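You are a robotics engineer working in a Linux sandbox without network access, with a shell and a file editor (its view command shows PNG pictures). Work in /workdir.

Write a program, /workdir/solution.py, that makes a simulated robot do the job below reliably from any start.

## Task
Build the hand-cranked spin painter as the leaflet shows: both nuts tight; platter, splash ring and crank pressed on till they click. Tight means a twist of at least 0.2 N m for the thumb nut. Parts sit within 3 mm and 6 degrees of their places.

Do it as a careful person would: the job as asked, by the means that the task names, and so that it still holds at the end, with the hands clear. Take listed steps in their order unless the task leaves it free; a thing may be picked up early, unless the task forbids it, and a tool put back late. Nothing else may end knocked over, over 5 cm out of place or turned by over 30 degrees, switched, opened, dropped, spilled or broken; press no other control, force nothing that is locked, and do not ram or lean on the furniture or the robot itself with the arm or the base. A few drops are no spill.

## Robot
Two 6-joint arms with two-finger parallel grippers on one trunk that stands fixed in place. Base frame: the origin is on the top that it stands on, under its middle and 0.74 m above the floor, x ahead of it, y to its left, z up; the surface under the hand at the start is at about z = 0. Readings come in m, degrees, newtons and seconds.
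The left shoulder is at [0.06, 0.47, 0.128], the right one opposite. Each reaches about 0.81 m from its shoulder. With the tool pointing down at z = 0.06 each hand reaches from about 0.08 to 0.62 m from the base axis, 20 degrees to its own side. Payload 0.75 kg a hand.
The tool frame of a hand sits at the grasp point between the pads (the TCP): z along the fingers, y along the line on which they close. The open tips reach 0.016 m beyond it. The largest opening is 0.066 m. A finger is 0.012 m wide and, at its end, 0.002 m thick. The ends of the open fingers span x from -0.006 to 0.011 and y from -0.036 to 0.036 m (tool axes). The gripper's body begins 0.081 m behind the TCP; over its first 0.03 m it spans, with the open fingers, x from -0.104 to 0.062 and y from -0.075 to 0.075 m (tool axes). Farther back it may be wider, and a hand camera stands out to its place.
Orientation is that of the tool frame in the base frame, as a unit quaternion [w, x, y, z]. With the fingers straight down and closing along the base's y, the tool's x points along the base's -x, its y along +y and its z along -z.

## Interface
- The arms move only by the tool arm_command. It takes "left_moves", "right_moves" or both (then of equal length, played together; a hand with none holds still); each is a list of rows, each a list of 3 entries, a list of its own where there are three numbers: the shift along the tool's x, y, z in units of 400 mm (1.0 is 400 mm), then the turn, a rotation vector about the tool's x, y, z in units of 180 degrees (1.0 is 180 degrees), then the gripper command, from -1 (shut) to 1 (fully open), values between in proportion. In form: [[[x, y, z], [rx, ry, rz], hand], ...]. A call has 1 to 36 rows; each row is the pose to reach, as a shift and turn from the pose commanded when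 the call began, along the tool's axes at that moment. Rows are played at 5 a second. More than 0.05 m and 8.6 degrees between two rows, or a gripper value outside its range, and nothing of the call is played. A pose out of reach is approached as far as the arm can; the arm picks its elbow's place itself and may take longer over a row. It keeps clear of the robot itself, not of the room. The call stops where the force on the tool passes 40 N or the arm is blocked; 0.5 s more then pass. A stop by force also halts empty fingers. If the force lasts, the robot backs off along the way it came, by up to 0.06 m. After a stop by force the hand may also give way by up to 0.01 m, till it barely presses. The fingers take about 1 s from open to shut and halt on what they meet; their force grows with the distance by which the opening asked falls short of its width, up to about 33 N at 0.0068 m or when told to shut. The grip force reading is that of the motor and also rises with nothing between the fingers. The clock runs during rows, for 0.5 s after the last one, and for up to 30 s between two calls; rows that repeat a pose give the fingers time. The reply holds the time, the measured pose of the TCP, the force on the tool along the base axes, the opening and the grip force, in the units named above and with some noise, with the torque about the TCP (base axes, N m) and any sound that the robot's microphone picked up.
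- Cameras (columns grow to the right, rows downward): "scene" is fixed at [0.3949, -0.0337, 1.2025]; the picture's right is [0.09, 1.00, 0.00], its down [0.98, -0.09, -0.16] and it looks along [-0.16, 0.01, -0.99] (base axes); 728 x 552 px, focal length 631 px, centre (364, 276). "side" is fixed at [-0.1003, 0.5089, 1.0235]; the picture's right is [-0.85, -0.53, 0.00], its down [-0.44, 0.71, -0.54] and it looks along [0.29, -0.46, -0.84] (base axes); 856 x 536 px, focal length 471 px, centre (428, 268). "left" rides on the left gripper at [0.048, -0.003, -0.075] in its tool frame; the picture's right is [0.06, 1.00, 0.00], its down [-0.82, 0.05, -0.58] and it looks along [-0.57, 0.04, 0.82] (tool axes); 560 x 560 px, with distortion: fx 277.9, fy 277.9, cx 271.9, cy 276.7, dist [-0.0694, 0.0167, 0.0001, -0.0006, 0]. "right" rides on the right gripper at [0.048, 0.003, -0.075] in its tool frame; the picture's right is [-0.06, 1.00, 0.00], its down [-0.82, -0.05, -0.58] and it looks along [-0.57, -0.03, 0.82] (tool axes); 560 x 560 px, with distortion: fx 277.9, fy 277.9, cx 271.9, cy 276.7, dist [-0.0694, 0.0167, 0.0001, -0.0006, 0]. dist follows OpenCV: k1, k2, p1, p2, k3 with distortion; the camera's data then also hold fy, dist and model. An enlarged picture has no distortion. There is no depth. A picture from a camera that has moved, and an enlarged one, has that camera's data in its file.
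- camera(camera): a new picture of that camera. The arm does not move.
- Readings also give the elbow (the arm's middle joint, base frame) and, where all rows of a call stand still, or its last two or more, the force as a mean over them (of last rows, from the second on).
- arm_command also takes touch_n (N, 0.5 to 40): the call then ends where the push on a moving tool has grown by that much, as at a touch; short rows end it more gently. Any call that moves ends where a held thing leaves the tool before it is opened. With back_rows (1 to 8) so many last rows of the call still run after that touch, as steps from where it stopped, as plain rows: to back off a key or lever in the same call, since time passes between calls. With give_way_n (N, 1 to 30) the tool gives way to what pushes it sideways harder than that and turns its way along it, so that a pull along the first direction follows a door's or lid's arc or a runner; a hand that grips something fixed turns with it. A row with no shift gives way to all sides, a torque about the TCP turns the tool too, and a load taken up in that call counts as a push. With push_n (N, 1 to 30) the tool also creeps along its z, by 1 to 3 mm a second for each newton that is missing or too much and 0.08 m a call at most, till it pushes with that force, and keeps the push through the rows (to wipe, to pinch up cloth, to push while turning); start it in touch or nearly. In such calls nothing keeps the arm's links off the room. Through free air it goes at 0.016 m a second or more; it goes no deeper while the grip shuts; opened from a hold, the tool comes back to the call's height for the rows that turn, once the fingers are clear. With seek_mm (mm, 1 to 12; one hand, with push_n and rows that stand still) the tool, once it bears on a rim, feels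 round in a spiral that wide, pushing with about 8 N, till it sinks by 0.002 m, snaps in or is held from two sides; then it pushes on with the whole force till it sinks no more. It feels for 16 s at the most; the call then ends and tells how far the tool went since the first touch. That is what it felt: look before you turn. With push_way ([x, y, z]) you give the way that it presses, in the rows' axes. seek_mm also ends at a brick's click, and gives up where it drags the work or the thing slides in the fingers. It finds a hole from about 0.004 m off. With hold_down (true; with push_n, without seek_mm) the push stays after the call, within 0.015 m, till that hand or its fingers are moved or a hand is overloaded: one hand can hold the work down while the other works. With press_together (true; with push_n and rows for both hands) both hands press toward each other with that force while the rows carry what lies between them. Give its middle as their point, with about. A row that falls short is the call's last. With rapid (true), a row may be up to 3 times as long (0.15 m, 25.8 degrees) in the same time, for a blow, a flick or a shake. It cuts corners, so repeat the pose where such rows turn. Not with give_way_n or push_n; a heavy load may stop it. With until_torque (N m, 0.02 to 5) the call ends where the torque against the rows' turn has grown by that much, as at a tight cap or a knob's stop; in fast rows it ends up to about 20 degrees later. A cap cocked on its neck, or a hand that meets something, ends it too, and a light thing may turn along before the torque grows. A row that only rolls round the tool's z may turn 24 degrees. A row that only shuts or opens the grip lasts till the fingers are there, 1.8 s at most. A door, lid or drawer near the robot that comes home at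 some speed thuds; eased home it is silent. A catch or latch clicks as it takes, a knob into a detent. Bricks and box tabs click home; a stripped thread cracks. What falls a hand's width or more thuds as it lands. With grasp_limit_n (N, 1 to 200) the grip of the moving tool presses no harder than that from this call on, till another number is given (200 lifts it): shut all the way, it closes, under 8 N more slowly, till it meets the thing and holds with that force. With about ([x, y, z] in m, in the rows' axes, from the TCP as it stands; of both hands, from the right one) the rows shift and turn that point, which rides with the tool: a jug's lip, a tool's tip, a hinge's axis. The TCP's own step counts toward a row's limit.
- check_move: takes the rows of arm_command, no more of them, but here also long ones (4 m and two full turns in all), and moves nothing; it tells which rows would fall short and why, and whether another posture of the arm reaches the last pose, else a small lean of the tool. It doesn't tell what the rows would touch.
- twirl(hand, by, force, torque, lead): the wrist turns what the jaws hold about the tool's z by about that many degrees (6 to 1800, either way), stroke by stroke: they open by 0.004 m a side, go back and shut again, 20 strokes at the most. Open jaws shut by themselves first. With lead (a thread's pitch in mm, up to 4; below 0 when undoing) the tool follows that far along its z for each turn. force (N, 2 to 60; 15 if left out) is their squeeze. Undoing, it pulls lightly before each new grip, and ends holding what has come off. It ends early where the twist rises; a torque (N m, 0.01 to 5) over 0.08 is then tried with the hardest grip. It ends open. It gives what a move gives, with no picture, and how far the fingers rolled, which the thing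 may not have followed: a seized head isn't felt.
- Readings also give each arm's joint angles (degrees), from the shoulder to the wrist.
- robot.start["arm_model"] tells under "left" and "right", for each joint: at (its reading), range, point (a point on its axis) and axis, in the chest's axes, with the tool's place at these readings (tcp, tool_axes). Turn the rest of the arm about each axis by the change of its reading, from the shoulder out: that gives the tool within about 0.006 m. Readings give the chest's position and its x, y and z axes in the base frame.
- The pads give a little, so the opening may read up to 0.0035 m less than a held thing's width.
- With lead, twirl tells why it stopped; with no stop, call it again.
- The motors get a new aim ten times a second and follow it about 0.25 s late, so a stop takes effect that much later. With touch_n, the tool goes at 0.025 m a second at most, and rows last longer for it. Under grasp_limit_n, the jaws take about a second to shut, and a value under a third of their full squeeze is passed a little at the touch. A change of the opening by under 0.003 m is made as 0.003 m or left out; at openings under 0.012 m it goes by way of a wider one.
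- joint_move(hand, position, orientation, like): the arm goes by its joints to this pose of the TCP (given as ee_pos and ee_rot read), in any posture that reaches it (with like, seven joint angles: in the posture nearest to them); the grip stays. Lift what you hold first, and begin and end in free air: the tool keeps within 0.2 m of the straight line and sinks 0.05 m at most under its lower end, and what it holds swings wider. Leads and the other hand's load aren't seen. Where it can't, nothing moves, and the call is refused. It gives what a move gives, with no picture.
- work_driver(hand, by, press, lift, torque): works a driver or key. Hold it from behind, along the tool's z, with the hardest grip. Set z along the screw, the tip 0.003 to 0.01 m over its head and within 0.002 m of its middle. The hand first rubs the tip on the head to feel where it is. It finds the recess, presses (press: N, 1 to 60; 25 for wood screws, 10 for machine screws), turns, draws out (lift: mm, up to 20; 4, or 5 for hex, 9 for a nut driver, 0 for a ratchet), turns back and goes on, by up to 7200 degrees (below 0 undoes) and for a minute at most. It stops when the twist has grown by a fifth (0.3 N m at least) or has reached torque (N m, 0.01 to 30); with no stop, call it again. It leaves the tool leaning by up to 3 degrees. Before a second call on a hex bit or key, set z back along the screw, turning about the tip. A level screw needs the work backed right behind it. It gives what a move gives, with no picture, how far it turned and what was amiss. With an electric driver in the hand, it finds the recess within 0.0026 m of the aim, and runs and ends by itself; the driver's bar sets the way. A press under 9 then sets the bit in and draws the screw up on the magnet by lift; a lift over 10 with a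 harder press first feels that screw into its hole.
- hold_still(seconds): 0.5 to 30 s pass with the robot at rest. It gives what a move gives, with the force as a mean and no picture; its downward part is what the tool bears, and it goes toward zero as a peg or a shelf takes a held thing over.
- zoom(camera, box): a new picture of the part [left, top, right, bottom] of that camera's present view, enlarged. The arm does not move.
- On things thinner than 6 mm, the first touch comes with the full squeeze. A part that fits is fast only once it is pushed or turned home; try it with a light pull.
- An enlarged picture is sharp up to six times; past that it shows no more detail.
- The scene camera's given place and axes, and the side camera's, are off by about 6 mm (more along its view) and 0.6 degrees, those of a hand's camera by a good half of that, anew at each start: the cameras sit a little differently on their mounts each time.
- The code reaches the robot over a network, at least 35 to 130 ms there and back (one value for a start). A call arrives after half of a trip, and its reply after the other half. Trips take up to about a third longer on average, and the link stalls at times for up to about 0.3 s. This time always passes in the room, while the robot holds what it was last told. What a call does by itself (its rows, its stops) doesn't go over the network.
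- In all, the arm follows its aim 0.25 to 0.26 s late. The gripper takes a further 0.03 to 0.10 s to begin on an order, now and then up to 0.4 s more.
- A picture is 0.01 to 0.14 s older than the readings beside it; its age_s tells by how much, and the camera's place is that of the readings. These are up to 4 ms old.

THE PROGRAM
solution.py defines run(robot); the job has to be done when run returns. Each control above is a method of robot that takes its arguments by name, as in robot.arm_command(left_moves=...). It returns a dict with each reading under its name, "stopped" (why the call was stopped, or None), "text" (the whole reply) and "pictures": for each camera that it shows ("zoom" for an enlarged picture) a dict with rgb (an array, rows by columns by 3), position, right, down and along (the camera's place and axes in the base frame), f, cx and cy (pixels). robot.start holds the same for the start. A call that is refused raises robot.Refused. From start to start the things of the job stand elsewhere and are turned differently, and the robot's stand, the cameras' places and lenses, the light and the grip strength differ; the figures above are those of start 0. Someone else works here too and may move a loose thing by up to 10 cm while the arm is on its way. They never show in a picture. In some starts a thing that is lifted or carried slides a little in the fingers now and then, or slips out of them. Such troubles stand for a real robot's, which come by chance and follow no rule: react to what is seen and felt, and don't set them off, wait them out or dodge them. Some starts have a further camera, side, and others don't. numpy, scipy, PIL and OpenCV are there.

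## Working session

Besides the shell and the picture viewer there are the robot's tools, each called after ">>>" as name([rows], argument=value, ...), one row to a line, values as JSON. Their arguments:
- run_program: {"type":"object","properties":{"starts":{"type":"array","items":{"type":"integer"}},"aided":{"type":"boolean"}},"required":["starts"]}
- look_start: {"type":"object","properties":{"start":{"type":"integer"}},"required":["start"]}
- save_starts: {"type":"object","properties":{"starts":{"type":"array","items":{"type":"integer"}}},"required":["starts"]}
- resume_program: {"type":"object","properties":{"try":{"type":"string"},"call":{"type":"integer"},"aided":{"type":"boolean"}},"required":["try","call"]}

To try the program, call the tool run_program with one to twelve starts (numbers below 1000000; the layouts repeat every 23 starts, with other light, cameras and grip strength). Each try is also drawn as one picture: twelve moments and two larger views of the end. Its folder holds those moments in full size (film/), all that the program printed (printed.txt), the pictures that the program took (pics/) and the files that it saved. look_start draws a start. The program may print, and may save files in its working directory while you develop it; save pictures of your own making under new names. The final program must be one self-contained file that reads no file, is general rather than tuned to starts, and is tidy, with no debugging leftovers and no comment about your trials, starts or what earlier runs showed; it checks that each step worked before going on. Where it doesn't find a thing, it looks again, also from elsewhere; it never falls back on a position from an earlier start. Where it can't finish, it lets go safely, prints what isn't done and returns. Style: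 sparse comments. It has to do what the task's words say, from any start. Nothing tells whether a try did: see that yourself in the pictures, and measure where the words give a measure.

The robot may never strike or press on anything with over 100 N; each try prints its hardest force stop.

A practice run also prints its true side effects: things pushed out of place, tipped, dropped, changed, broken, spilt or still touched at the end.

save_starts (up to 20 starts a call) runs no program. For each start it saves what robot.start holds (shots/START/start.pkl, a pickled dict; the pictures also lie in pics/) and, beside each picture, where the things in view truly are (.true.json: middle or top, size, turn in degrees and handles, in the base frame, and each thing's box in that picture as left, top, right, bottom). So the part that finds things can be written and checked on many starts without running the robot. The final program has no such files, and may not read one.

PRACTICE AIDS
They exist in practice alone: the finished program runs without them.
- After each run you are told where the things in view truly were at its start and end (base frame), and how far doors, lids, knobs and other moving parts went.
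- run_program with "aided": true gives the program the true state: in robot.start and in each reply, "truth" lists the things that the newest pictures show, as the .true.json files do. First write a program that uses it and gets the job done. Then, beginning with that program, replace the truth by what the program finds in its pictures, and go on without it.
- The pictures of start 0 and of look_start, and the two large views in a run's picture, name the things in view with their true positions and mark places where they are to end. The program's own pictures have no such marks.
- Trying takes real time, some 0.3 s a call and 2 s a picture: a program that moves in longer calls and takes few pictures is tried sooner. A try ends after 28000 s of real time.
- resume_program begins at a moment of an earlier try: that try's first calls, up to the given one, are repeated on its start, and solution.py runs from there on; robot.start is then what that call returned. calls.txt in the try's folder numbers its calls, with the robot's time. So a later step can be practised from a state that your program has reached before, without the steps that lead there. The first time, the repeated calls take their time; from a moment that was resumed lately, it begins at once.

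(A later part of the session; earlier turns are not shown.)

```bash
cd /workdir; cat src/i_hands.py
```

```text
# ---------------------------------------------------------------- handling parts

def equivalent(kind, goal, T):
    """The pose nearest to T in which a part looks as it does at the goal."""
    D = inv(goal) @ T
    angle = np.arctan2(D[1, 0] - D[0, 1], D[0, 0] + D[1, 1])
    return goal @ turn(2, angle - wrap(angle, kind.period) if kind.period else angle)


def excess(kind, T, goal):
    """How far the highest point of a part at T stands over where it would at the goal."""
    return (apply(T, kind.hull) - apply(equivalent(kind, goal, T), kind.hull))[:, 2].max()


class Handling(Survey):
    """Takes parts, carries them and lets them go."""

    def __init__(self, robot):
        super().__init__(robot)
        self.held = self.hold = self.grip = self.pinch = None

    @property
    def carried(self):
        """The pose of the part in the hand."""
        return self.active.tool() @ self.hold

    def close_up(self, kind, T, margin):
        points = apply(T, kind.hull)
        middle = (points.min(0) + points.max(0)) / 2
        return self.hand_view(self.active, middle, norm(points - middle).max() + margin)

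    def inspect(self, part):
        """Measures a loose part from close by; one that isn't there is forgotten."""
        kind, others = part.kind, self.room.solids(part)
        picture = self.close_up(kind, part.T, 12 * MM)
        fits = [judge(kind, part.T, picture, 8 * MM, others)]
        if kind in self.upset or fits[0][1] < 0.55:
            fits += [judge(kind, T, picture, 6 * MM, others) for T in lookalikes(kind, part.T, picture)]
        T, edges, colour = max(fits, key=lambda fit: fit[1] * (fit[2] > 0.2) - 0.1 * (fit is not fits[0]))
        dbg('inspect', kind.name, pose(T), '%.2f %.2f' % (edges, colour), '%.2f' % fits[0][1], len(fits))
        if edges < 0.42 or colour < 0.2:
            self.room.parts.remove(part)
            raise Failed(f"the {kind.name} was not where it had been seen")
        if T is not fits[0][0]:
            part.T, part.score = T, 2.5
            raise Failed(f"the {kind.name} lies otherwise than it had seemed")
        part.T, part.score = equivalent(kind, T, part.T), max(part.score, 1.0)

    def approach(self, point, at, within=0.6 * MM):
        """Lowers a frame on the tool to a point in ever shorter steps, on a slant that turns no joint back."""
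        arm, outward = self.active, self.active.outward(point)
        for attempt in range(3):
            slant = 0.15 * outward - 0.1 * np.sign(arm.slack[0]) * np.cross(UP, outward)
            if attempt:
                arm.glide(point + 12 * MM * (UP + slant), at)
            for _ in range(14):
                height = (arm.tool() @ at)[2, 3] - point[2]
                if height > 3.5 * MM and arm.force[2] > 9:
                    raise Failed("the hand met something on its way down")
                if height < 0.8 * MM or arm.force[2] > 9:
                    break
                height = max(0.0, height - np.clip(0.4 * height, 2.2 * MM, 20 * MM))
                arm.glide(point + height * UP + min(height, 15 * MM) * slant, at)
                dbg('   approach', ((arm.tool() @ at)[:3, 3] - point) / MM, arm.force)
            if norm((arm.tool() @ at)[:2, 3] - point[:2]) < within:
                break

    def lower(self, point, step, force=4.0):
        """Lowers the held part to a point, or until it bears on something."""
        arm, free = self.active, np.clip(self.active.force[2], -1, 2)
        for _ in range(int(abs(self.carried[2, 3] - point[2]) / step) + 5):
            height = self.carried[2, 3] - point[2]
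            if height < 0.6 * MM or arm.force[2] > free + force:
                break
            arm.glide(point + max(0.0, height - step) * UP, self.hold)
            dbg('   lower', (self.carried[:3, 3] - point) / MM, arm.force)

    def lift(self, height):
        arm = self.active
        top = (arm.tool() @ PINCH)[:3, 3] + height * UP
        if arm.force[2] > 5 or arm.adrift:
            arm.relax()
        try:
            arm.glide(top, PINCH)
        except Failed:
            arm.travel([self.room.via(arm, arm.q, arm.tool()[2, 3] + height, None)])

    def take(self, plan):
        arm, part = plan.arm, plan.part
        kind, G = part.kind, inv(part.T) @ plan.pick.tool
        rise = pick_rise(kind, part.T, G)
        self.go(arm, plan.pick.hover, plan.grip.opening)
        self.inspect(part)
        if norm(difference(part.T @ G, arm.tool())[3:]) > 2 * DEG:
            self.go(arm, arm.joints(shift(z=rise) @ part.T @ G))
        self.approach((part.T @ G @ PINCH)[:3, 3], PINCH, 1.5 * MM)
        arm.play([arm.aim] * 3, -1.0, grasp_limit_n=plan.grip.force)
        dbg('grasp width', arm.width, plan.grip.width, arm.reply[arm.side + '_grasp_force'])
        if not plan.grip.fits(arm.width):
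            arm.play([arm.aim] * 2, arm.opening(min(arm.width + 12 * MM, Arm.OPEN)))
            raise Failed(f"the fingers missed the {kind.name}")
        self.room.parts.remove(part)
        self.held, self.grip, self.hold = part, plan.grip, inv(arm.tool()) @ part.T
        self.pinch = (G @ PINCH)[:3, 3]
        if plan.grip.faces is not None:
            normal = self.hold[:3, :3] @ plan.grip.faces
            self.hold = nudge(PINCH, [0, 0, 0, *np.cross(normal, [0, np.sign(normal[1]), 0])]) @ self.hold
        self.hold[1, 3] -= apply(self.hold, self.pinch)[1]
        self.lift(max(rise, self.room.rise(part, part.T)))
        if not self.feel():
            raise Failed(f"the {kind.name} is not seen in the fingers")

    def feel(self):
        """Measures how the part lies in the fingers, and tells whether the picture showed it."""
        arm, kind = self.active, self.held.kind
        if not self.grip.fits(arm.width):
            raise Failed(f"the {kind.name} has left the fingers")
        picture = self.close_up(kind, self.carried, 8 * MM)
        tool, fits = arm.tool(picture.joints), []
        pivot = frame(tool[:3, :3], apply(tool @ self.hold, self.pinch))
        spin = 3 * DEG * (kind.period > 0)
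        for slide, swing in ((2 * MM, 3 * DEG), (5 * MM, 8 * DEG), (10 * MM, 20 * DEG)):
            spread = [slide, 2 * MM, slide, 3 * DEG, swing, spin]
            fits.append(match(kind.solids, tool @ self.hold, picture, spread, pivot))
            if fits[-1][1] > 0.6:
                break
        T, score = max(fits, key=lambda fit: fit[1] - 0.1 * (fit is not fits[0]))
        dbg('feel', kind.name, six(difference(inv(tool) @ T, self.hold)), '%.2f' % score, 'width', arm.width)
        seen = score > (0.35 if T is fits[0][0] else 0.48)
        if seen:
            self.hold = inv(tool) @ T
        return seen

    def carry(self, goal, tool, rise, within):
        """Brings the held part down over a pose, with the tool about as planned. Returns that pose."""
        arm, kind = self.active, self.held.kind
        for k in range(4):
            goal = equivalent(kind, goal, tool @ self.hold)
            off = difference(shift(z=rise) @ goal, self.carried)
            dbg('   carry', six(off))
            if k and norm(off[3:]) < within:
                break
            hover = shift(z=rise) @ goal @ inv(self.hold)
            higher = shift(*12 * MM * (UP + 0.15 * arm.outward(goal[:3, 3]))) @ hover
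            self.go(arm, arm.joints(hover), load=placed(kind.solids, self.hold), by=arm.joints(higher))
            self.feel()
        return goal

    def release(self, T, rise):
        arm, part = self.active, self.held
        arm.play([arm.aim] * 2, arm.opening(self.grip.opening))
        part.T, self.held = T, None
        self.room.parts.append(part)
        self.lift(rise)

    def set_down(self, goal, tool):
        goal = self.carry(goal, tool, HOVER, 2 * DEG)
        self.approach(goal[:3, 3] + 3 * MM * UP, self.hold, 3 * MM)
        self.lower(goal[:3, 3] - MM * UP, 2.5 * MM, 2.5)
        goal[:2, 3] = self.carried[:2, 3]
        self.release(goal, pick_rise(self.held.kind, goal, inv(self.hold)))

    def free_hand(self):
        """Lifts the hand clear, and puts what it still holds back where it was, or on a free spot."""
        arm, part, room = self.active, self.held, self.room
        if part and arm.width < 0.8 * MM:
            part = self.held = None
        if not part:
            return self.lift(HOVER) if arm and arm.tool()[2, 3] < 0.15 else None
        self.lift(room.rise(part, self.carried))
        with contextlib.suppress(Failed):
            self.feel()
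        spots = [flat(*spot, 0.0, yaw_of(self.carried)) for spot in free_spots(room, [arm], part)]
        for T in [part.T] * bool(part.T[2, 3] < 0.015) + spots:
            options = stances(arm, spun(T, part.kind.period) @ inv(self.hold), HOVER)
            if stance := best_stance(room, arm, options, self.grip.opening, room.obstacles(), 60):
                return self.set_down(T, stance.tool)
        raise Failed(f"there is no place to put the {part.kind.name} down")
```

```bash
cd /workdir; cat src/h_survey.py src/b_arm.py
```

```text
# ---------------------------------------------------------------- surveying the table

class Survey:
    """Calibrates the arms and keeps track of where the parts are."""

    # Hand poses for the left arm: place, yaw, pitch and roll. The right arm mirrors them.
    HIGH_VIEWS = [(0.30, 0.30, 0.18, 30, 0, 0), (0.30, 0.28, 0.17, 120, -10, 0), (0.22, 0.12, 0.2, 40, -20, 0)]
    LOW_VIEWS = [(0.19, 0.17, 0.14, 150, 0, 15), (0.16, 0.07, 0.14, 60, 20, 0), (0.18, 0.0, 0.135, 0, -10, -12),
                 (0.28, 0.02, 0.14, 100, 0, 0), (0.32, 0.25, 0.14, -50, 5, 10)]

    def __init__(self, robot):
        self.robot = robot
        self.arms = {side: Arm(robot, side) for side in ("left", "right")}
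        self.fixed = {camera: Picture(data, camera) for camera, data in robot.start["pictures"].items()
                      if camera not in self.arms}
        self.calibration = Calibration(self.arms, self.fixed)
        self.room = Room(self.arms.values())
        self.tones, self.active, self.upset = {}, None, set()

    def part(self, kind):
        parts = [part for part in self.room.parts if part.kind is kind]
        return max(parts, key=lambda part: (part.fitted, part.score), default=None)

    def go(self, arm, goal, width=None, load=(), by=None):
        if not reachable(goal):
            raise Failed("a pose is out of reach")
        if self.active not in (None, arm):
            self.park()
        self.active = arm
        grip = None if width is None else arm.opening(width)
        stops = [goal] if by is None or not reachable(by) else [by, goal]
        reply = arm.travel(self.room.route(arm, stops[0], max(arm.width, width or 0), load) + stops[1:], grip)
        if reply["stopped"] or norm(arm.tool()[:3, 3] - arm.tool(goal)[:3, 3]) > 0.025:
            arm.adrift = True
            raise Failed("the arm did not get where it was sent")

    @staticmethod
    def parked(arm):
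        return arm.joints(tool_pose((0.36, 0.88 * arm.shoulder[1], 0.24), 0))

    def park(self):
        if self.active:
            self.go(self.active, self.parked(self.active), Arm.OPEN)
            self.active = None

    def fixed_view(self, camera, box=None):
        if box is None:
            data = self.robot.camera(camera=camera)["pictures"][camera]
        else:
            data = self.robot.zoom(camera=camera, box=[int(b) for b in box])["pictures"]["zoom"]
        picture = Picture(data, camera)
        picture.T, picture.table = self.calibration.pose(picture), self.tones.get(camera)
        picture.masks = placed([solid for arm in self.arms.values() for solid in arm.solids()], inv(picture.T))
        return picture

    def overview(self):
        """Whole and enlarged views of the work area from the fixed cameras."""
        pictures = [self.fixed_view(camera) for camera in self.fixed]
        area = np.mgrid[-0.05:0.66:0.03, -0.62:0.56:0.03, 0:1].reshape(3, -1).T
        for whole in list(pictures):
            uv = whole.project(area)
            uv = uv[whole.inside(uv)]
            low, size = uv.min(0), np.ptp(uv, axis=0)
            count = 3 if whole.source == "scene" else 2
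            for corner in itertools.product(np.linspace(0, 1 - 1.2 / count, count), repeat=2):
                tile = low + size * corner, low + size * np.add(corner, 1.2 / count)
                if np.all((uv > tile[0]) & (uv < tile[1]), 1).mean() > 0.04:
                    pictures.append(self.fixed_view(whole.source, np.concatenate(tile)))
        return pictures

    def hand_view(self, arm, target=None, radius=0.0):
        """A picture from the hand's camera, enlarged to this radius round a target."""
        box = None
        if target is not None:
            whole = arm.lens
            whole.T = arm.camera()
            half = np.clip(whole.f * radius / norm(target - whole.eye), whole.size[0] / 12, whole.size[0] / 2)
            middle = np.clip(whole.project(target), half, whole.size - half)
            box = *(middle - half), *(middle + half)
        picture = arm.look(box)
        picture.table = self.tones.get(arm.side)
        return picture

    def tour(self, arm, views):
        side, pictures = np.sign(arm.shoulder[1]), []
        for x, y, z, yaw, pitch, roll in views:
            T = tool_pose((x, side * y, z), -side * yaw * DEG, pitch * DEG) @ turn(0, side * roll * DEG)
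            q = arm.joints(T)
            if reachable(q) and self.room.clearance(arm, q, Arm.OPEN, self.room.obstacles()) > 0.02:
                with contextlib.suppress(Failed):
                    self.go(arm, q, Arm.OPEN)
                    arm.play([arm.aim])
                    pictures.append(self.hand_view(arm))
        return pictures

    def calibrate(self, pictures):
        for picture in pictures:
            self.calibration.add(picture)
        agreed = self.calibration.solve()
        for picture in pictures:
            picture.T = self.calibration.pose(picture)
        return agreed

    def set_tones(self, pictures):
        for source in {picture.source for picture in pictures} - set(self.tones):
            self.tones[source] = np.median([table_tone(picture) for picture in pictures if picture.source == source
                                            and picture.f < 1.2 * min(p.f for p in pictures if p.source == source)], 0)
        for picture in pictures:
            picture.table = self.tones[picture.source]

    def prepare(self):
        for arm in self.arms.values():
            arm.travel([self.parked(arm)], 1.0)
        pictures = self.overview()
        self.set_tones(pictures)
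        self.calibrate(pictures)
        self.room.leaflet = find_leaflet(pictures[:len(self.fixed)])
        for arm, views in itertools.product(self.arms.values(), (self.HIGH_VIEWS, self.LOW_VIEWS)):
            toured = self.tour(arm, views)
            agreed = self.calibrate(toured)
            pictures += toured
        self.park()
        if min(agreed.values()) < 4:
            raise Failed("the arms could not be calibrated")
        for picture in pictures:
            picture.T = self.calibration.pose(picture)
        self.set_tones(pictures)
        self.calibration.views.clear()
        self.take_stock(pictures, [*KIT, WASHER_REST])
        self.search(KIT)
        if any(self.part(kind) is None for kind in (BASE, BRIDGE)):
            raise Failed("the base or the bridge plate is not found")
        self.part(BASE).fitted = True
        if self.part(BRIDGE).support:
            self.room.parts.append(Part(BRIDGE_REST, shift(z=-self.part(BRIDGE).T[2, 3]) @ self.part(BRIDGE).T, 9.0))

    def take_stock(self, pictures, kinds):
        """Adds the parts that these pictures show; where two claim one spot, the larger and surer one stays."""
        seen = ranked([s for picture in pictures for s in sightings(picture, kinds, self.upset)])
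        claims = sorted(self.room.parts + [Part(*s) for s in seen if s[2] > 0.42],
                        key=lambda part: (not part.fitted, -part.score * part.kind.radius ** 0.2))
        taken, kept = self.room.taken(), []
        for part in claims:
            outline = part.footprint
            if not part.fitted:
                if any(overlap(outline, other) > 0.6 for other in taken) or any(
                        overlap(outline, theirs) > (0.05 if part.kind is other.kind else 0.3)
                        for other, theirs in kept if not stacked(part, other)):
                    continue
                if part.support and part.kind is not BRIDGE and not any(
                        other.kind is part.support and overlap(outline, other.footprint) > 0.5 for other in claims):
                    continue
            kept.append((part, outline))
        self.room.parts = [part for part, _ in kept]
        self.room.spread += [part.T[1, 3] for part in self.room.parts if part.score > SURE]

    def outlooks(self):
        """Pictures of the table from ever more places."""
        self.park()
        yield self.overview()
        for arm in self.arms.values():
            yield self.tour(arm, [(0.3, 0.16, 0.24, 0, 0, 0)]) + self.overview()
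        for arm, bearing in itertools.product(self.arms.values(), range(-25, 110, 32)):
            ahead = np.array([np.cos(bearing * DEG), -np.sin(bearing * DEG)])
            yield self.tour(arm, [(*(abs(arm.shoulder[:2]) + out * ahead), 0.2, bearing, pitch, 0)
                                  for out, pitch in ((0.28, -35), (0.44, -10))])

    def search(self, wanted, sure=SURE):
        """Looks until so many parts of each kind are known with some certainty."""
        def missing():
            return [kind for kind, count in wanted.items()
                    if sum(part.kind is kind and part.score > sure for part in self.room.parts) < count]

        outlooks = self.outlooks()
        while missing() and (pictures := next(outlooks, None)) is not None:
            self.take_stock(pictures, [*missing(), WASHER_REST])

# ---------------------------------------------------------------- arms

PINCH = shift(3.5 * MM, 0, 16.5 * MM)
FINGER = [Convex([(-2, -0.5, 18), (10, -0.5, 19), (-2, 2.5, 17), (10, 2.5, 18),
                  (-23, 7, -55), (28, 7, -55), (-23, 33, -55), (28, 33, -55)]),
          box((-23, 6, -90), (34, 45, -50))]
HAND = [box((-36, -76, -150), (36, 76, -80)), box((-115, -30, -170), (64, 30, -80)),
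        box((30, -22, -90), (64, 22, -70)), Round(45, -240, -140)]
UPPER_ARM, FOREARM = box((-15, -50, 0), (60, 50, 300)), Round(38, -40, 300)


def fingers(width):
    """Both fingers, in the tool's frame."""
    one = placed(FINGER, shift(y=width / 2))
    return one + placed(one, np.diag([1.0, -1.0, 1.0, 1.0]))


def reachable(q):
    return np.isfinite(q).all()


class Arm:
    """One arm. Joint vectors are as the motors read them; poses are the true ones."""

    UPPER, FORE, HAND = np.array([0.0595, 0.0, 0.3]), 0.3, 0.1997
    OPEN = 0.066
    LOW = np.array([-170, -95, 8, -170, 15, -168]) * DEG
    HIGH = np.array([170, 66, 170, 170, 120, 168]) * DEG
    STIFFNESS = np.array([55, 265, 240, 65, 70, 10])
    PROBES = np.r_[np.zeros((1, 6)), 1e-5 * np.eye(6)]
    CUBE = np.array(list(itertools.product(np.linspace(-1, 1, 9), repeat=3)))

    def __init__(self, robot, side):
        self.robot, self.side = robot, side
        model = robot.start["arm_model"][side]
        self.shoulder = np.round(np.add(model["point"][1], robot.start["chest position"]), 3)
        s = np.sign(model["axis"][0][2])
        self.signs = np.array([s, 1, 1, s, 1, s])
        self.error, self.sounds = np.zeros(20), []
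        self.read(robot.start)
        self.aim, self.grip, self.adrift = self.q.copy(), 1.0, True
        self.slack = np.zeros(6)
        self.lens = Picture(robot.start["pictures"][side], side)
        self.mount = inv(self.chain(self.q)[-1]) @ self.lens.given

    def chain(self, q):
        """Frames of shoulder, elbow, wrist and tool."""
        q = np.asarray(q)
        shoulder = shift(*self.shoulder) @ turn(2, q[..., 0]) @ turn(1, q[..., 1])
        elbow = shoulder @ shift(*self.UPPER) @ turn(1, q[..., 2])
        wrist = elbow @ shift(z=self.FORE) @ turn(2, q[..., 3]) @ turn(1, q[..., 4])
        return shoulder, elbow, wrist, wrist @ turn(2, q[..., 5]) @ shift(z=self.HAND)

    def solve(self, T):
        """Joints of the ideal arm for poses; not a number where there are none."""
        w = T[..., :3, 3] - self.HAND * T[..., :3, 2] - self.shoulder
        a, d = norm(self.UPPER), norm(w)
        d = np.where((d > 0.05) & (d < a + self.FORE), d, np.nan)
        bend = np.arctan2(self.UPPER[0], self.UPPER[2])
        q1 = np.arctan2(w[..., 1], w[..., 0])
        q2 = np.arccos(w[..., 2] / d) - np.arccos((a * a + d * d - self.FORE ** 2) / (2 * a * d)) - bend
        q3 = np.arccos((d * d - a * a - self.FORE ** 2) / (2 * a * self.FORE)) + bend
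        R = turn(1, -q2 - q3) @ turn(2, -q1) @ T
        return np.stack([q1, q2, q3, np.arctan2(R[..., 1, 2], R[..., 0, 2]),
                         np.arccos(R[..., 2, 2].clip(-1, 1)), np.arctan2(R[..., 2, 1], -R[..., 2, 0])], -1)

    @staticmethod
    def levers(q):
        """How gravity bears on shoulder, elbow and wrist."""
        hand = np.sin(q[..., 1] + q[..., 2] + q[..., 4])
        fore = np.sin(q[..., 1] + q[..., 2]) + hand / 3
        return np.stack([0 * hand, 1.5 * np.sin(q[..., 1] + 0.2) + fore, fore, 0 * hand, hand, 0 * hand], -1)

    def bias(self, q, error=None):
        """What the joints truly stand at beyond their readings: offsets and sag."""
        e = self.error if error is None else error
        return e[:6] + self.levers(q) * (0, e[12], e[13], 0, e[14], 0)

    def friction(self, q):
        """How far an aim must lead its joint before that moves."""
        return ((0.3, 0.33, 0.55, 0.07, 0.1, 0.2) + self.levers(q) * (0, 0.21, 0, 0, 0, 0)) * DEG

    def lead(self, q, way):
        return q + np.sign(way) * self.friction(q) - self.levers(q) * (0, 0.68, 0.73, 0, 0, 0) * DEG

    def strain(self):
        """How far each aim leads its joint now, within the joint's friction."""
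        return np.clip(self.aim - self.lead(self.q, 0), -self.friction(self.q), self.friction(self.q))

    def stand(self, error=None):
        """How the arm's foot sits differently from its model."""
        e = self.error if error is None else error
        return shift(*self.shoulder) @ twist([*e[15:], 0]) @ shift(*-self.shoulder)

    def tool(self, q=None, error=None):
        q = self.q if q is None else q
        return self.stand(error) @ self.chain(q + self.bias(q, error))[-1]

    def camera(self, q=None, error=None):
        e = self.error if error is None else error
        return self.tool(q, e) @ twist(e[6:12]) @ self.mount

    def joints(self, T):
        """Readings at which the tool truly has these poses; not a number where it cannot."""
        q = self.solve(inv(self.stand()) @ T)
        q = q - self.bias(q - self.error[:6])
        return np.where(self.allows(q)[..., None], q, np.nan)

    def allows(self, q):
        return np.all((q > self.LOW) & (q < self.HIGH), -1)

    def shoulder_room(self, q):
        """How far the hand is from the zone round the shoulder that the robot refuses to enter."""
        knuckles = apply(self.chain(q)[-1], [(0, -0.04, -0.11), (0, 0.04, -0.11)]) - (*self.shoulder[:2], 0.105)
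        return norm(knuckles.clip((-1, -1, 0))).min() - 0.144

    def read(self, reply):
        self.reply = reply
        w, x, y, z = reply[self.side + "_ee_rot"]
        T = frame(Rotation.from_quat([x, y, z, w]).as_matrix(), reply[self.side + "_ee_pos"])
        q = np.delete(reply[self.side + "_joint angles"], 2) * self.signs * DEG
        F = self.chain(q + self.PROBES)[-1]
        J = (F[1:, :3, 3] - F[0, :3, 3]).T / 1e-5
        # The place is read more finely than the angles, so it corrects them.
        self.q = q + J.T @ np.linalg.solve(J @ J.T + 0.01 * np.eye(3), T[:3, 3] - F[0, :3, 3])
        self.width = reply[self.side + "_grip_width"]
        self.force = np.array(reply.get(self.side + "_mean force", reply[self.side + "_force"]))
        self.sounds += [reply["heard"]] if "heard" in reply else []
        self.twist = -T[:3, 2] @ reply[self.side + "_ft_torque"]
        return reply

    def play(self, path, grip=None, **options):
        """Sends the motors' aims through these joint vectors, one a row."""
        if not reachable(path):
            raise Failed("a pose is out of reach")
        self.grip = self.grip if grip is None else grip
        aim, q = self.aim, self.q
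        for k in range(0, len(path), 36):
            rows = [[(D[:3, 3] / 0.4).tolist(), (rotvec(D) / np.pi).tolist(), float(self.grip)]
                    for D in inv(self.chain(self.aim)[-1]) @ self.chain(path[k:k + 36])[-1]]
            reply = self.read(self.robot.arm_command(**{self.side + "_moves": rows}, **options))
            self.aim = np.array(path[k:k + 36][-1])
            short = "out of reach" in reply["text"]
            if reply["stopped"] or short:
                self.aim, self.adrift = self.q.copy(), True
                if short:
                    raise Failed("the arm fell short of a pose")
                break
        band, moved = self.friction(self.q), self.q - q
        expected = np.where(abs(moved) > 0.15 * DEG, np.sign(moved) * band,
                            np.clip(self.slack + self.aim - aim - moved, -band, band))
        self.slack = (expected + self.strain()) / 2
        return reply

    def rows(self, waypoints, last, step=0.035, angle=7.5 * DEG):
        """Joint vectors from `last` through the waypoints, a row apart."""
        if not reachable(waypoints):
            raise Failed("a pose is out of reach")
        path = []
        for q in waypoints:
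            F = self.chain(np.linspace(last, q, 9))[-1]
            metres = 8 * norm(np.diff(F[:, :3, 3], axis=0)).max()
            turned = 8 * max(norm(rotvec(inv(a) @ b)) for a, b in zip(F, F[1:]))
            n = int(np.ceil(max(metres / step, turned / angle, 1e-6)))
            path += list(np.linspace(last, q, n + 1)[1:])
            last = q
        return path

    def anchor(self):
        """Makes the aim known again after a call was cut short."""
        if self.adrift:
            self.aim, self.adrift = self.lead(self.q, 0), False
            T = self.chain(self.aim)[-1]
            self.read(self.robot.joint_move(hand=self.side, position=T[:3, 3].tolist(),
                                            orientation=np.roll(Rotation.from_matrix(T[:3, :3]).as_quat(), 1).tolist()))
            self.slack = self.strain()

    def travel(self, waypoints, grip=None):
        self.anchor()
        aims, way = [], np.zeros(6)
        for last, q in zip([self.q, *waypoints], waypoints):
            way = np.where(abs(q - last) > 0.05 * DEG, q - last, way)
            aims.append(self.lead(q, way))
        reply = self.play(self.rows(aims, self.aim), grip)
        self.slack = self.strain()
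        return reply

    def rates(self, at):
        """How a frame on the tool moves with the joints, and the joints with a pure shift of the aim."""
        true, ideal = (np.array([difference(T, F[0]) for T in F[1:]]).T / 1e-5
                       for F in (self.tool(self.q + self.PROBES) @ at, self.chain(self.q + self.PROBES)[-1]))
        return true, np.linalg.inv(ideal)[:, :3]

    def shifted(self, shifts):
        """Aims that keep the present one's orientation, which the robot follows only in coarse steps."""
        return self.solve(np.array([shift(*d) for d in shifts]) @ self.chain(self.aim)[-1])

    def glide(self, goal, at):
        """Brings a frame that rides with the tool to a point, allowing for the slack of each joint."""
        J, per_shift = self.rates(at)
        best = wanted = goal - (self.tool() @ at)[:3, 3]
        band = self.friction(self.q)
        for span in (9 * MM, 2 * MM, 0.5 * MM):
            shifts = best + span * self.CUBE
            pull = self.slack + shifts @ per_shift.T
            misses = (pull - pull.clip(-band, band)) @ J[:3].T - wanted
            best = shifts[(norm(misses * (1, 1, 0.4)) ** 2 + (shifts - wanted) ** 2 @ (0.008, 0.008, 0.001)).argmin()]
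        self.play(self.shifted(np.linspace(0, best, 2 + int(norm(best) / 0.012))[1:]))

    def relax(self):
        """Stops pushing on whatever the tool has met."""
        self.anchor()
        self.play(np.linspace(self.aim, self.lead(self.q, 0), 5)[1:])

    def roll(self, to, step, **options):
        """Turns the last joint alone, by a step a row."""
        rows = 2 + int(abs(to - self.aim[5]) / step)
        return self.play(np.linspace(self.aim, [*self.aim[:5], to], rows)[1:], **options)

    def give(self, at, force):
        """How far the joints yield when a frame on the tool pushes with this force."""
        return self.rates(at)[0][:3].T @ force / self.STIFFNESS

    def bear(self, q, at, force):
        """Aims at which the joints stand at q while a frame on the tool pushes with this force."""
        give = self.give(at, force)
        return self.lead(q, np.where(abs(give) > 0.1 * DEG, give, 0)) + give

    def outward(self, point):
        return unit((point - self.shoulder) * (1, 1, 0))

    def opening(self, width):
        return float(np.clip(2 * width / self.OPEN - 1, -1, 1))

    def solids(self):
        shoulder, elbow, _, tool = self.stand() @ np.array(self.chain(self.q + self.bias(self.q)))
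        return [UPPER_ARM.moved(shoulder), FOREARM.moved(elbow), *placed(HAND + fingers(self.width), tool)]

    def look(self, box=None):
        if box is None:
            data = self.robot.camera(camera=self.side)["pictures"][self.side]
        else:
            data = self.robot.zoom(camera=self.side, box=[int(b) for b in box])["pictures"]["zoom"]
        picture = Picture(data, self.side)
        picture.joints = self.solve(picture.given @ inv(self.mount))
        picture.masks = placed(fingers(self.width), inv(twist(self.error[6:12]) @ self.mount))
        picture.T = self.camera(picture.joints)
        return picture
```

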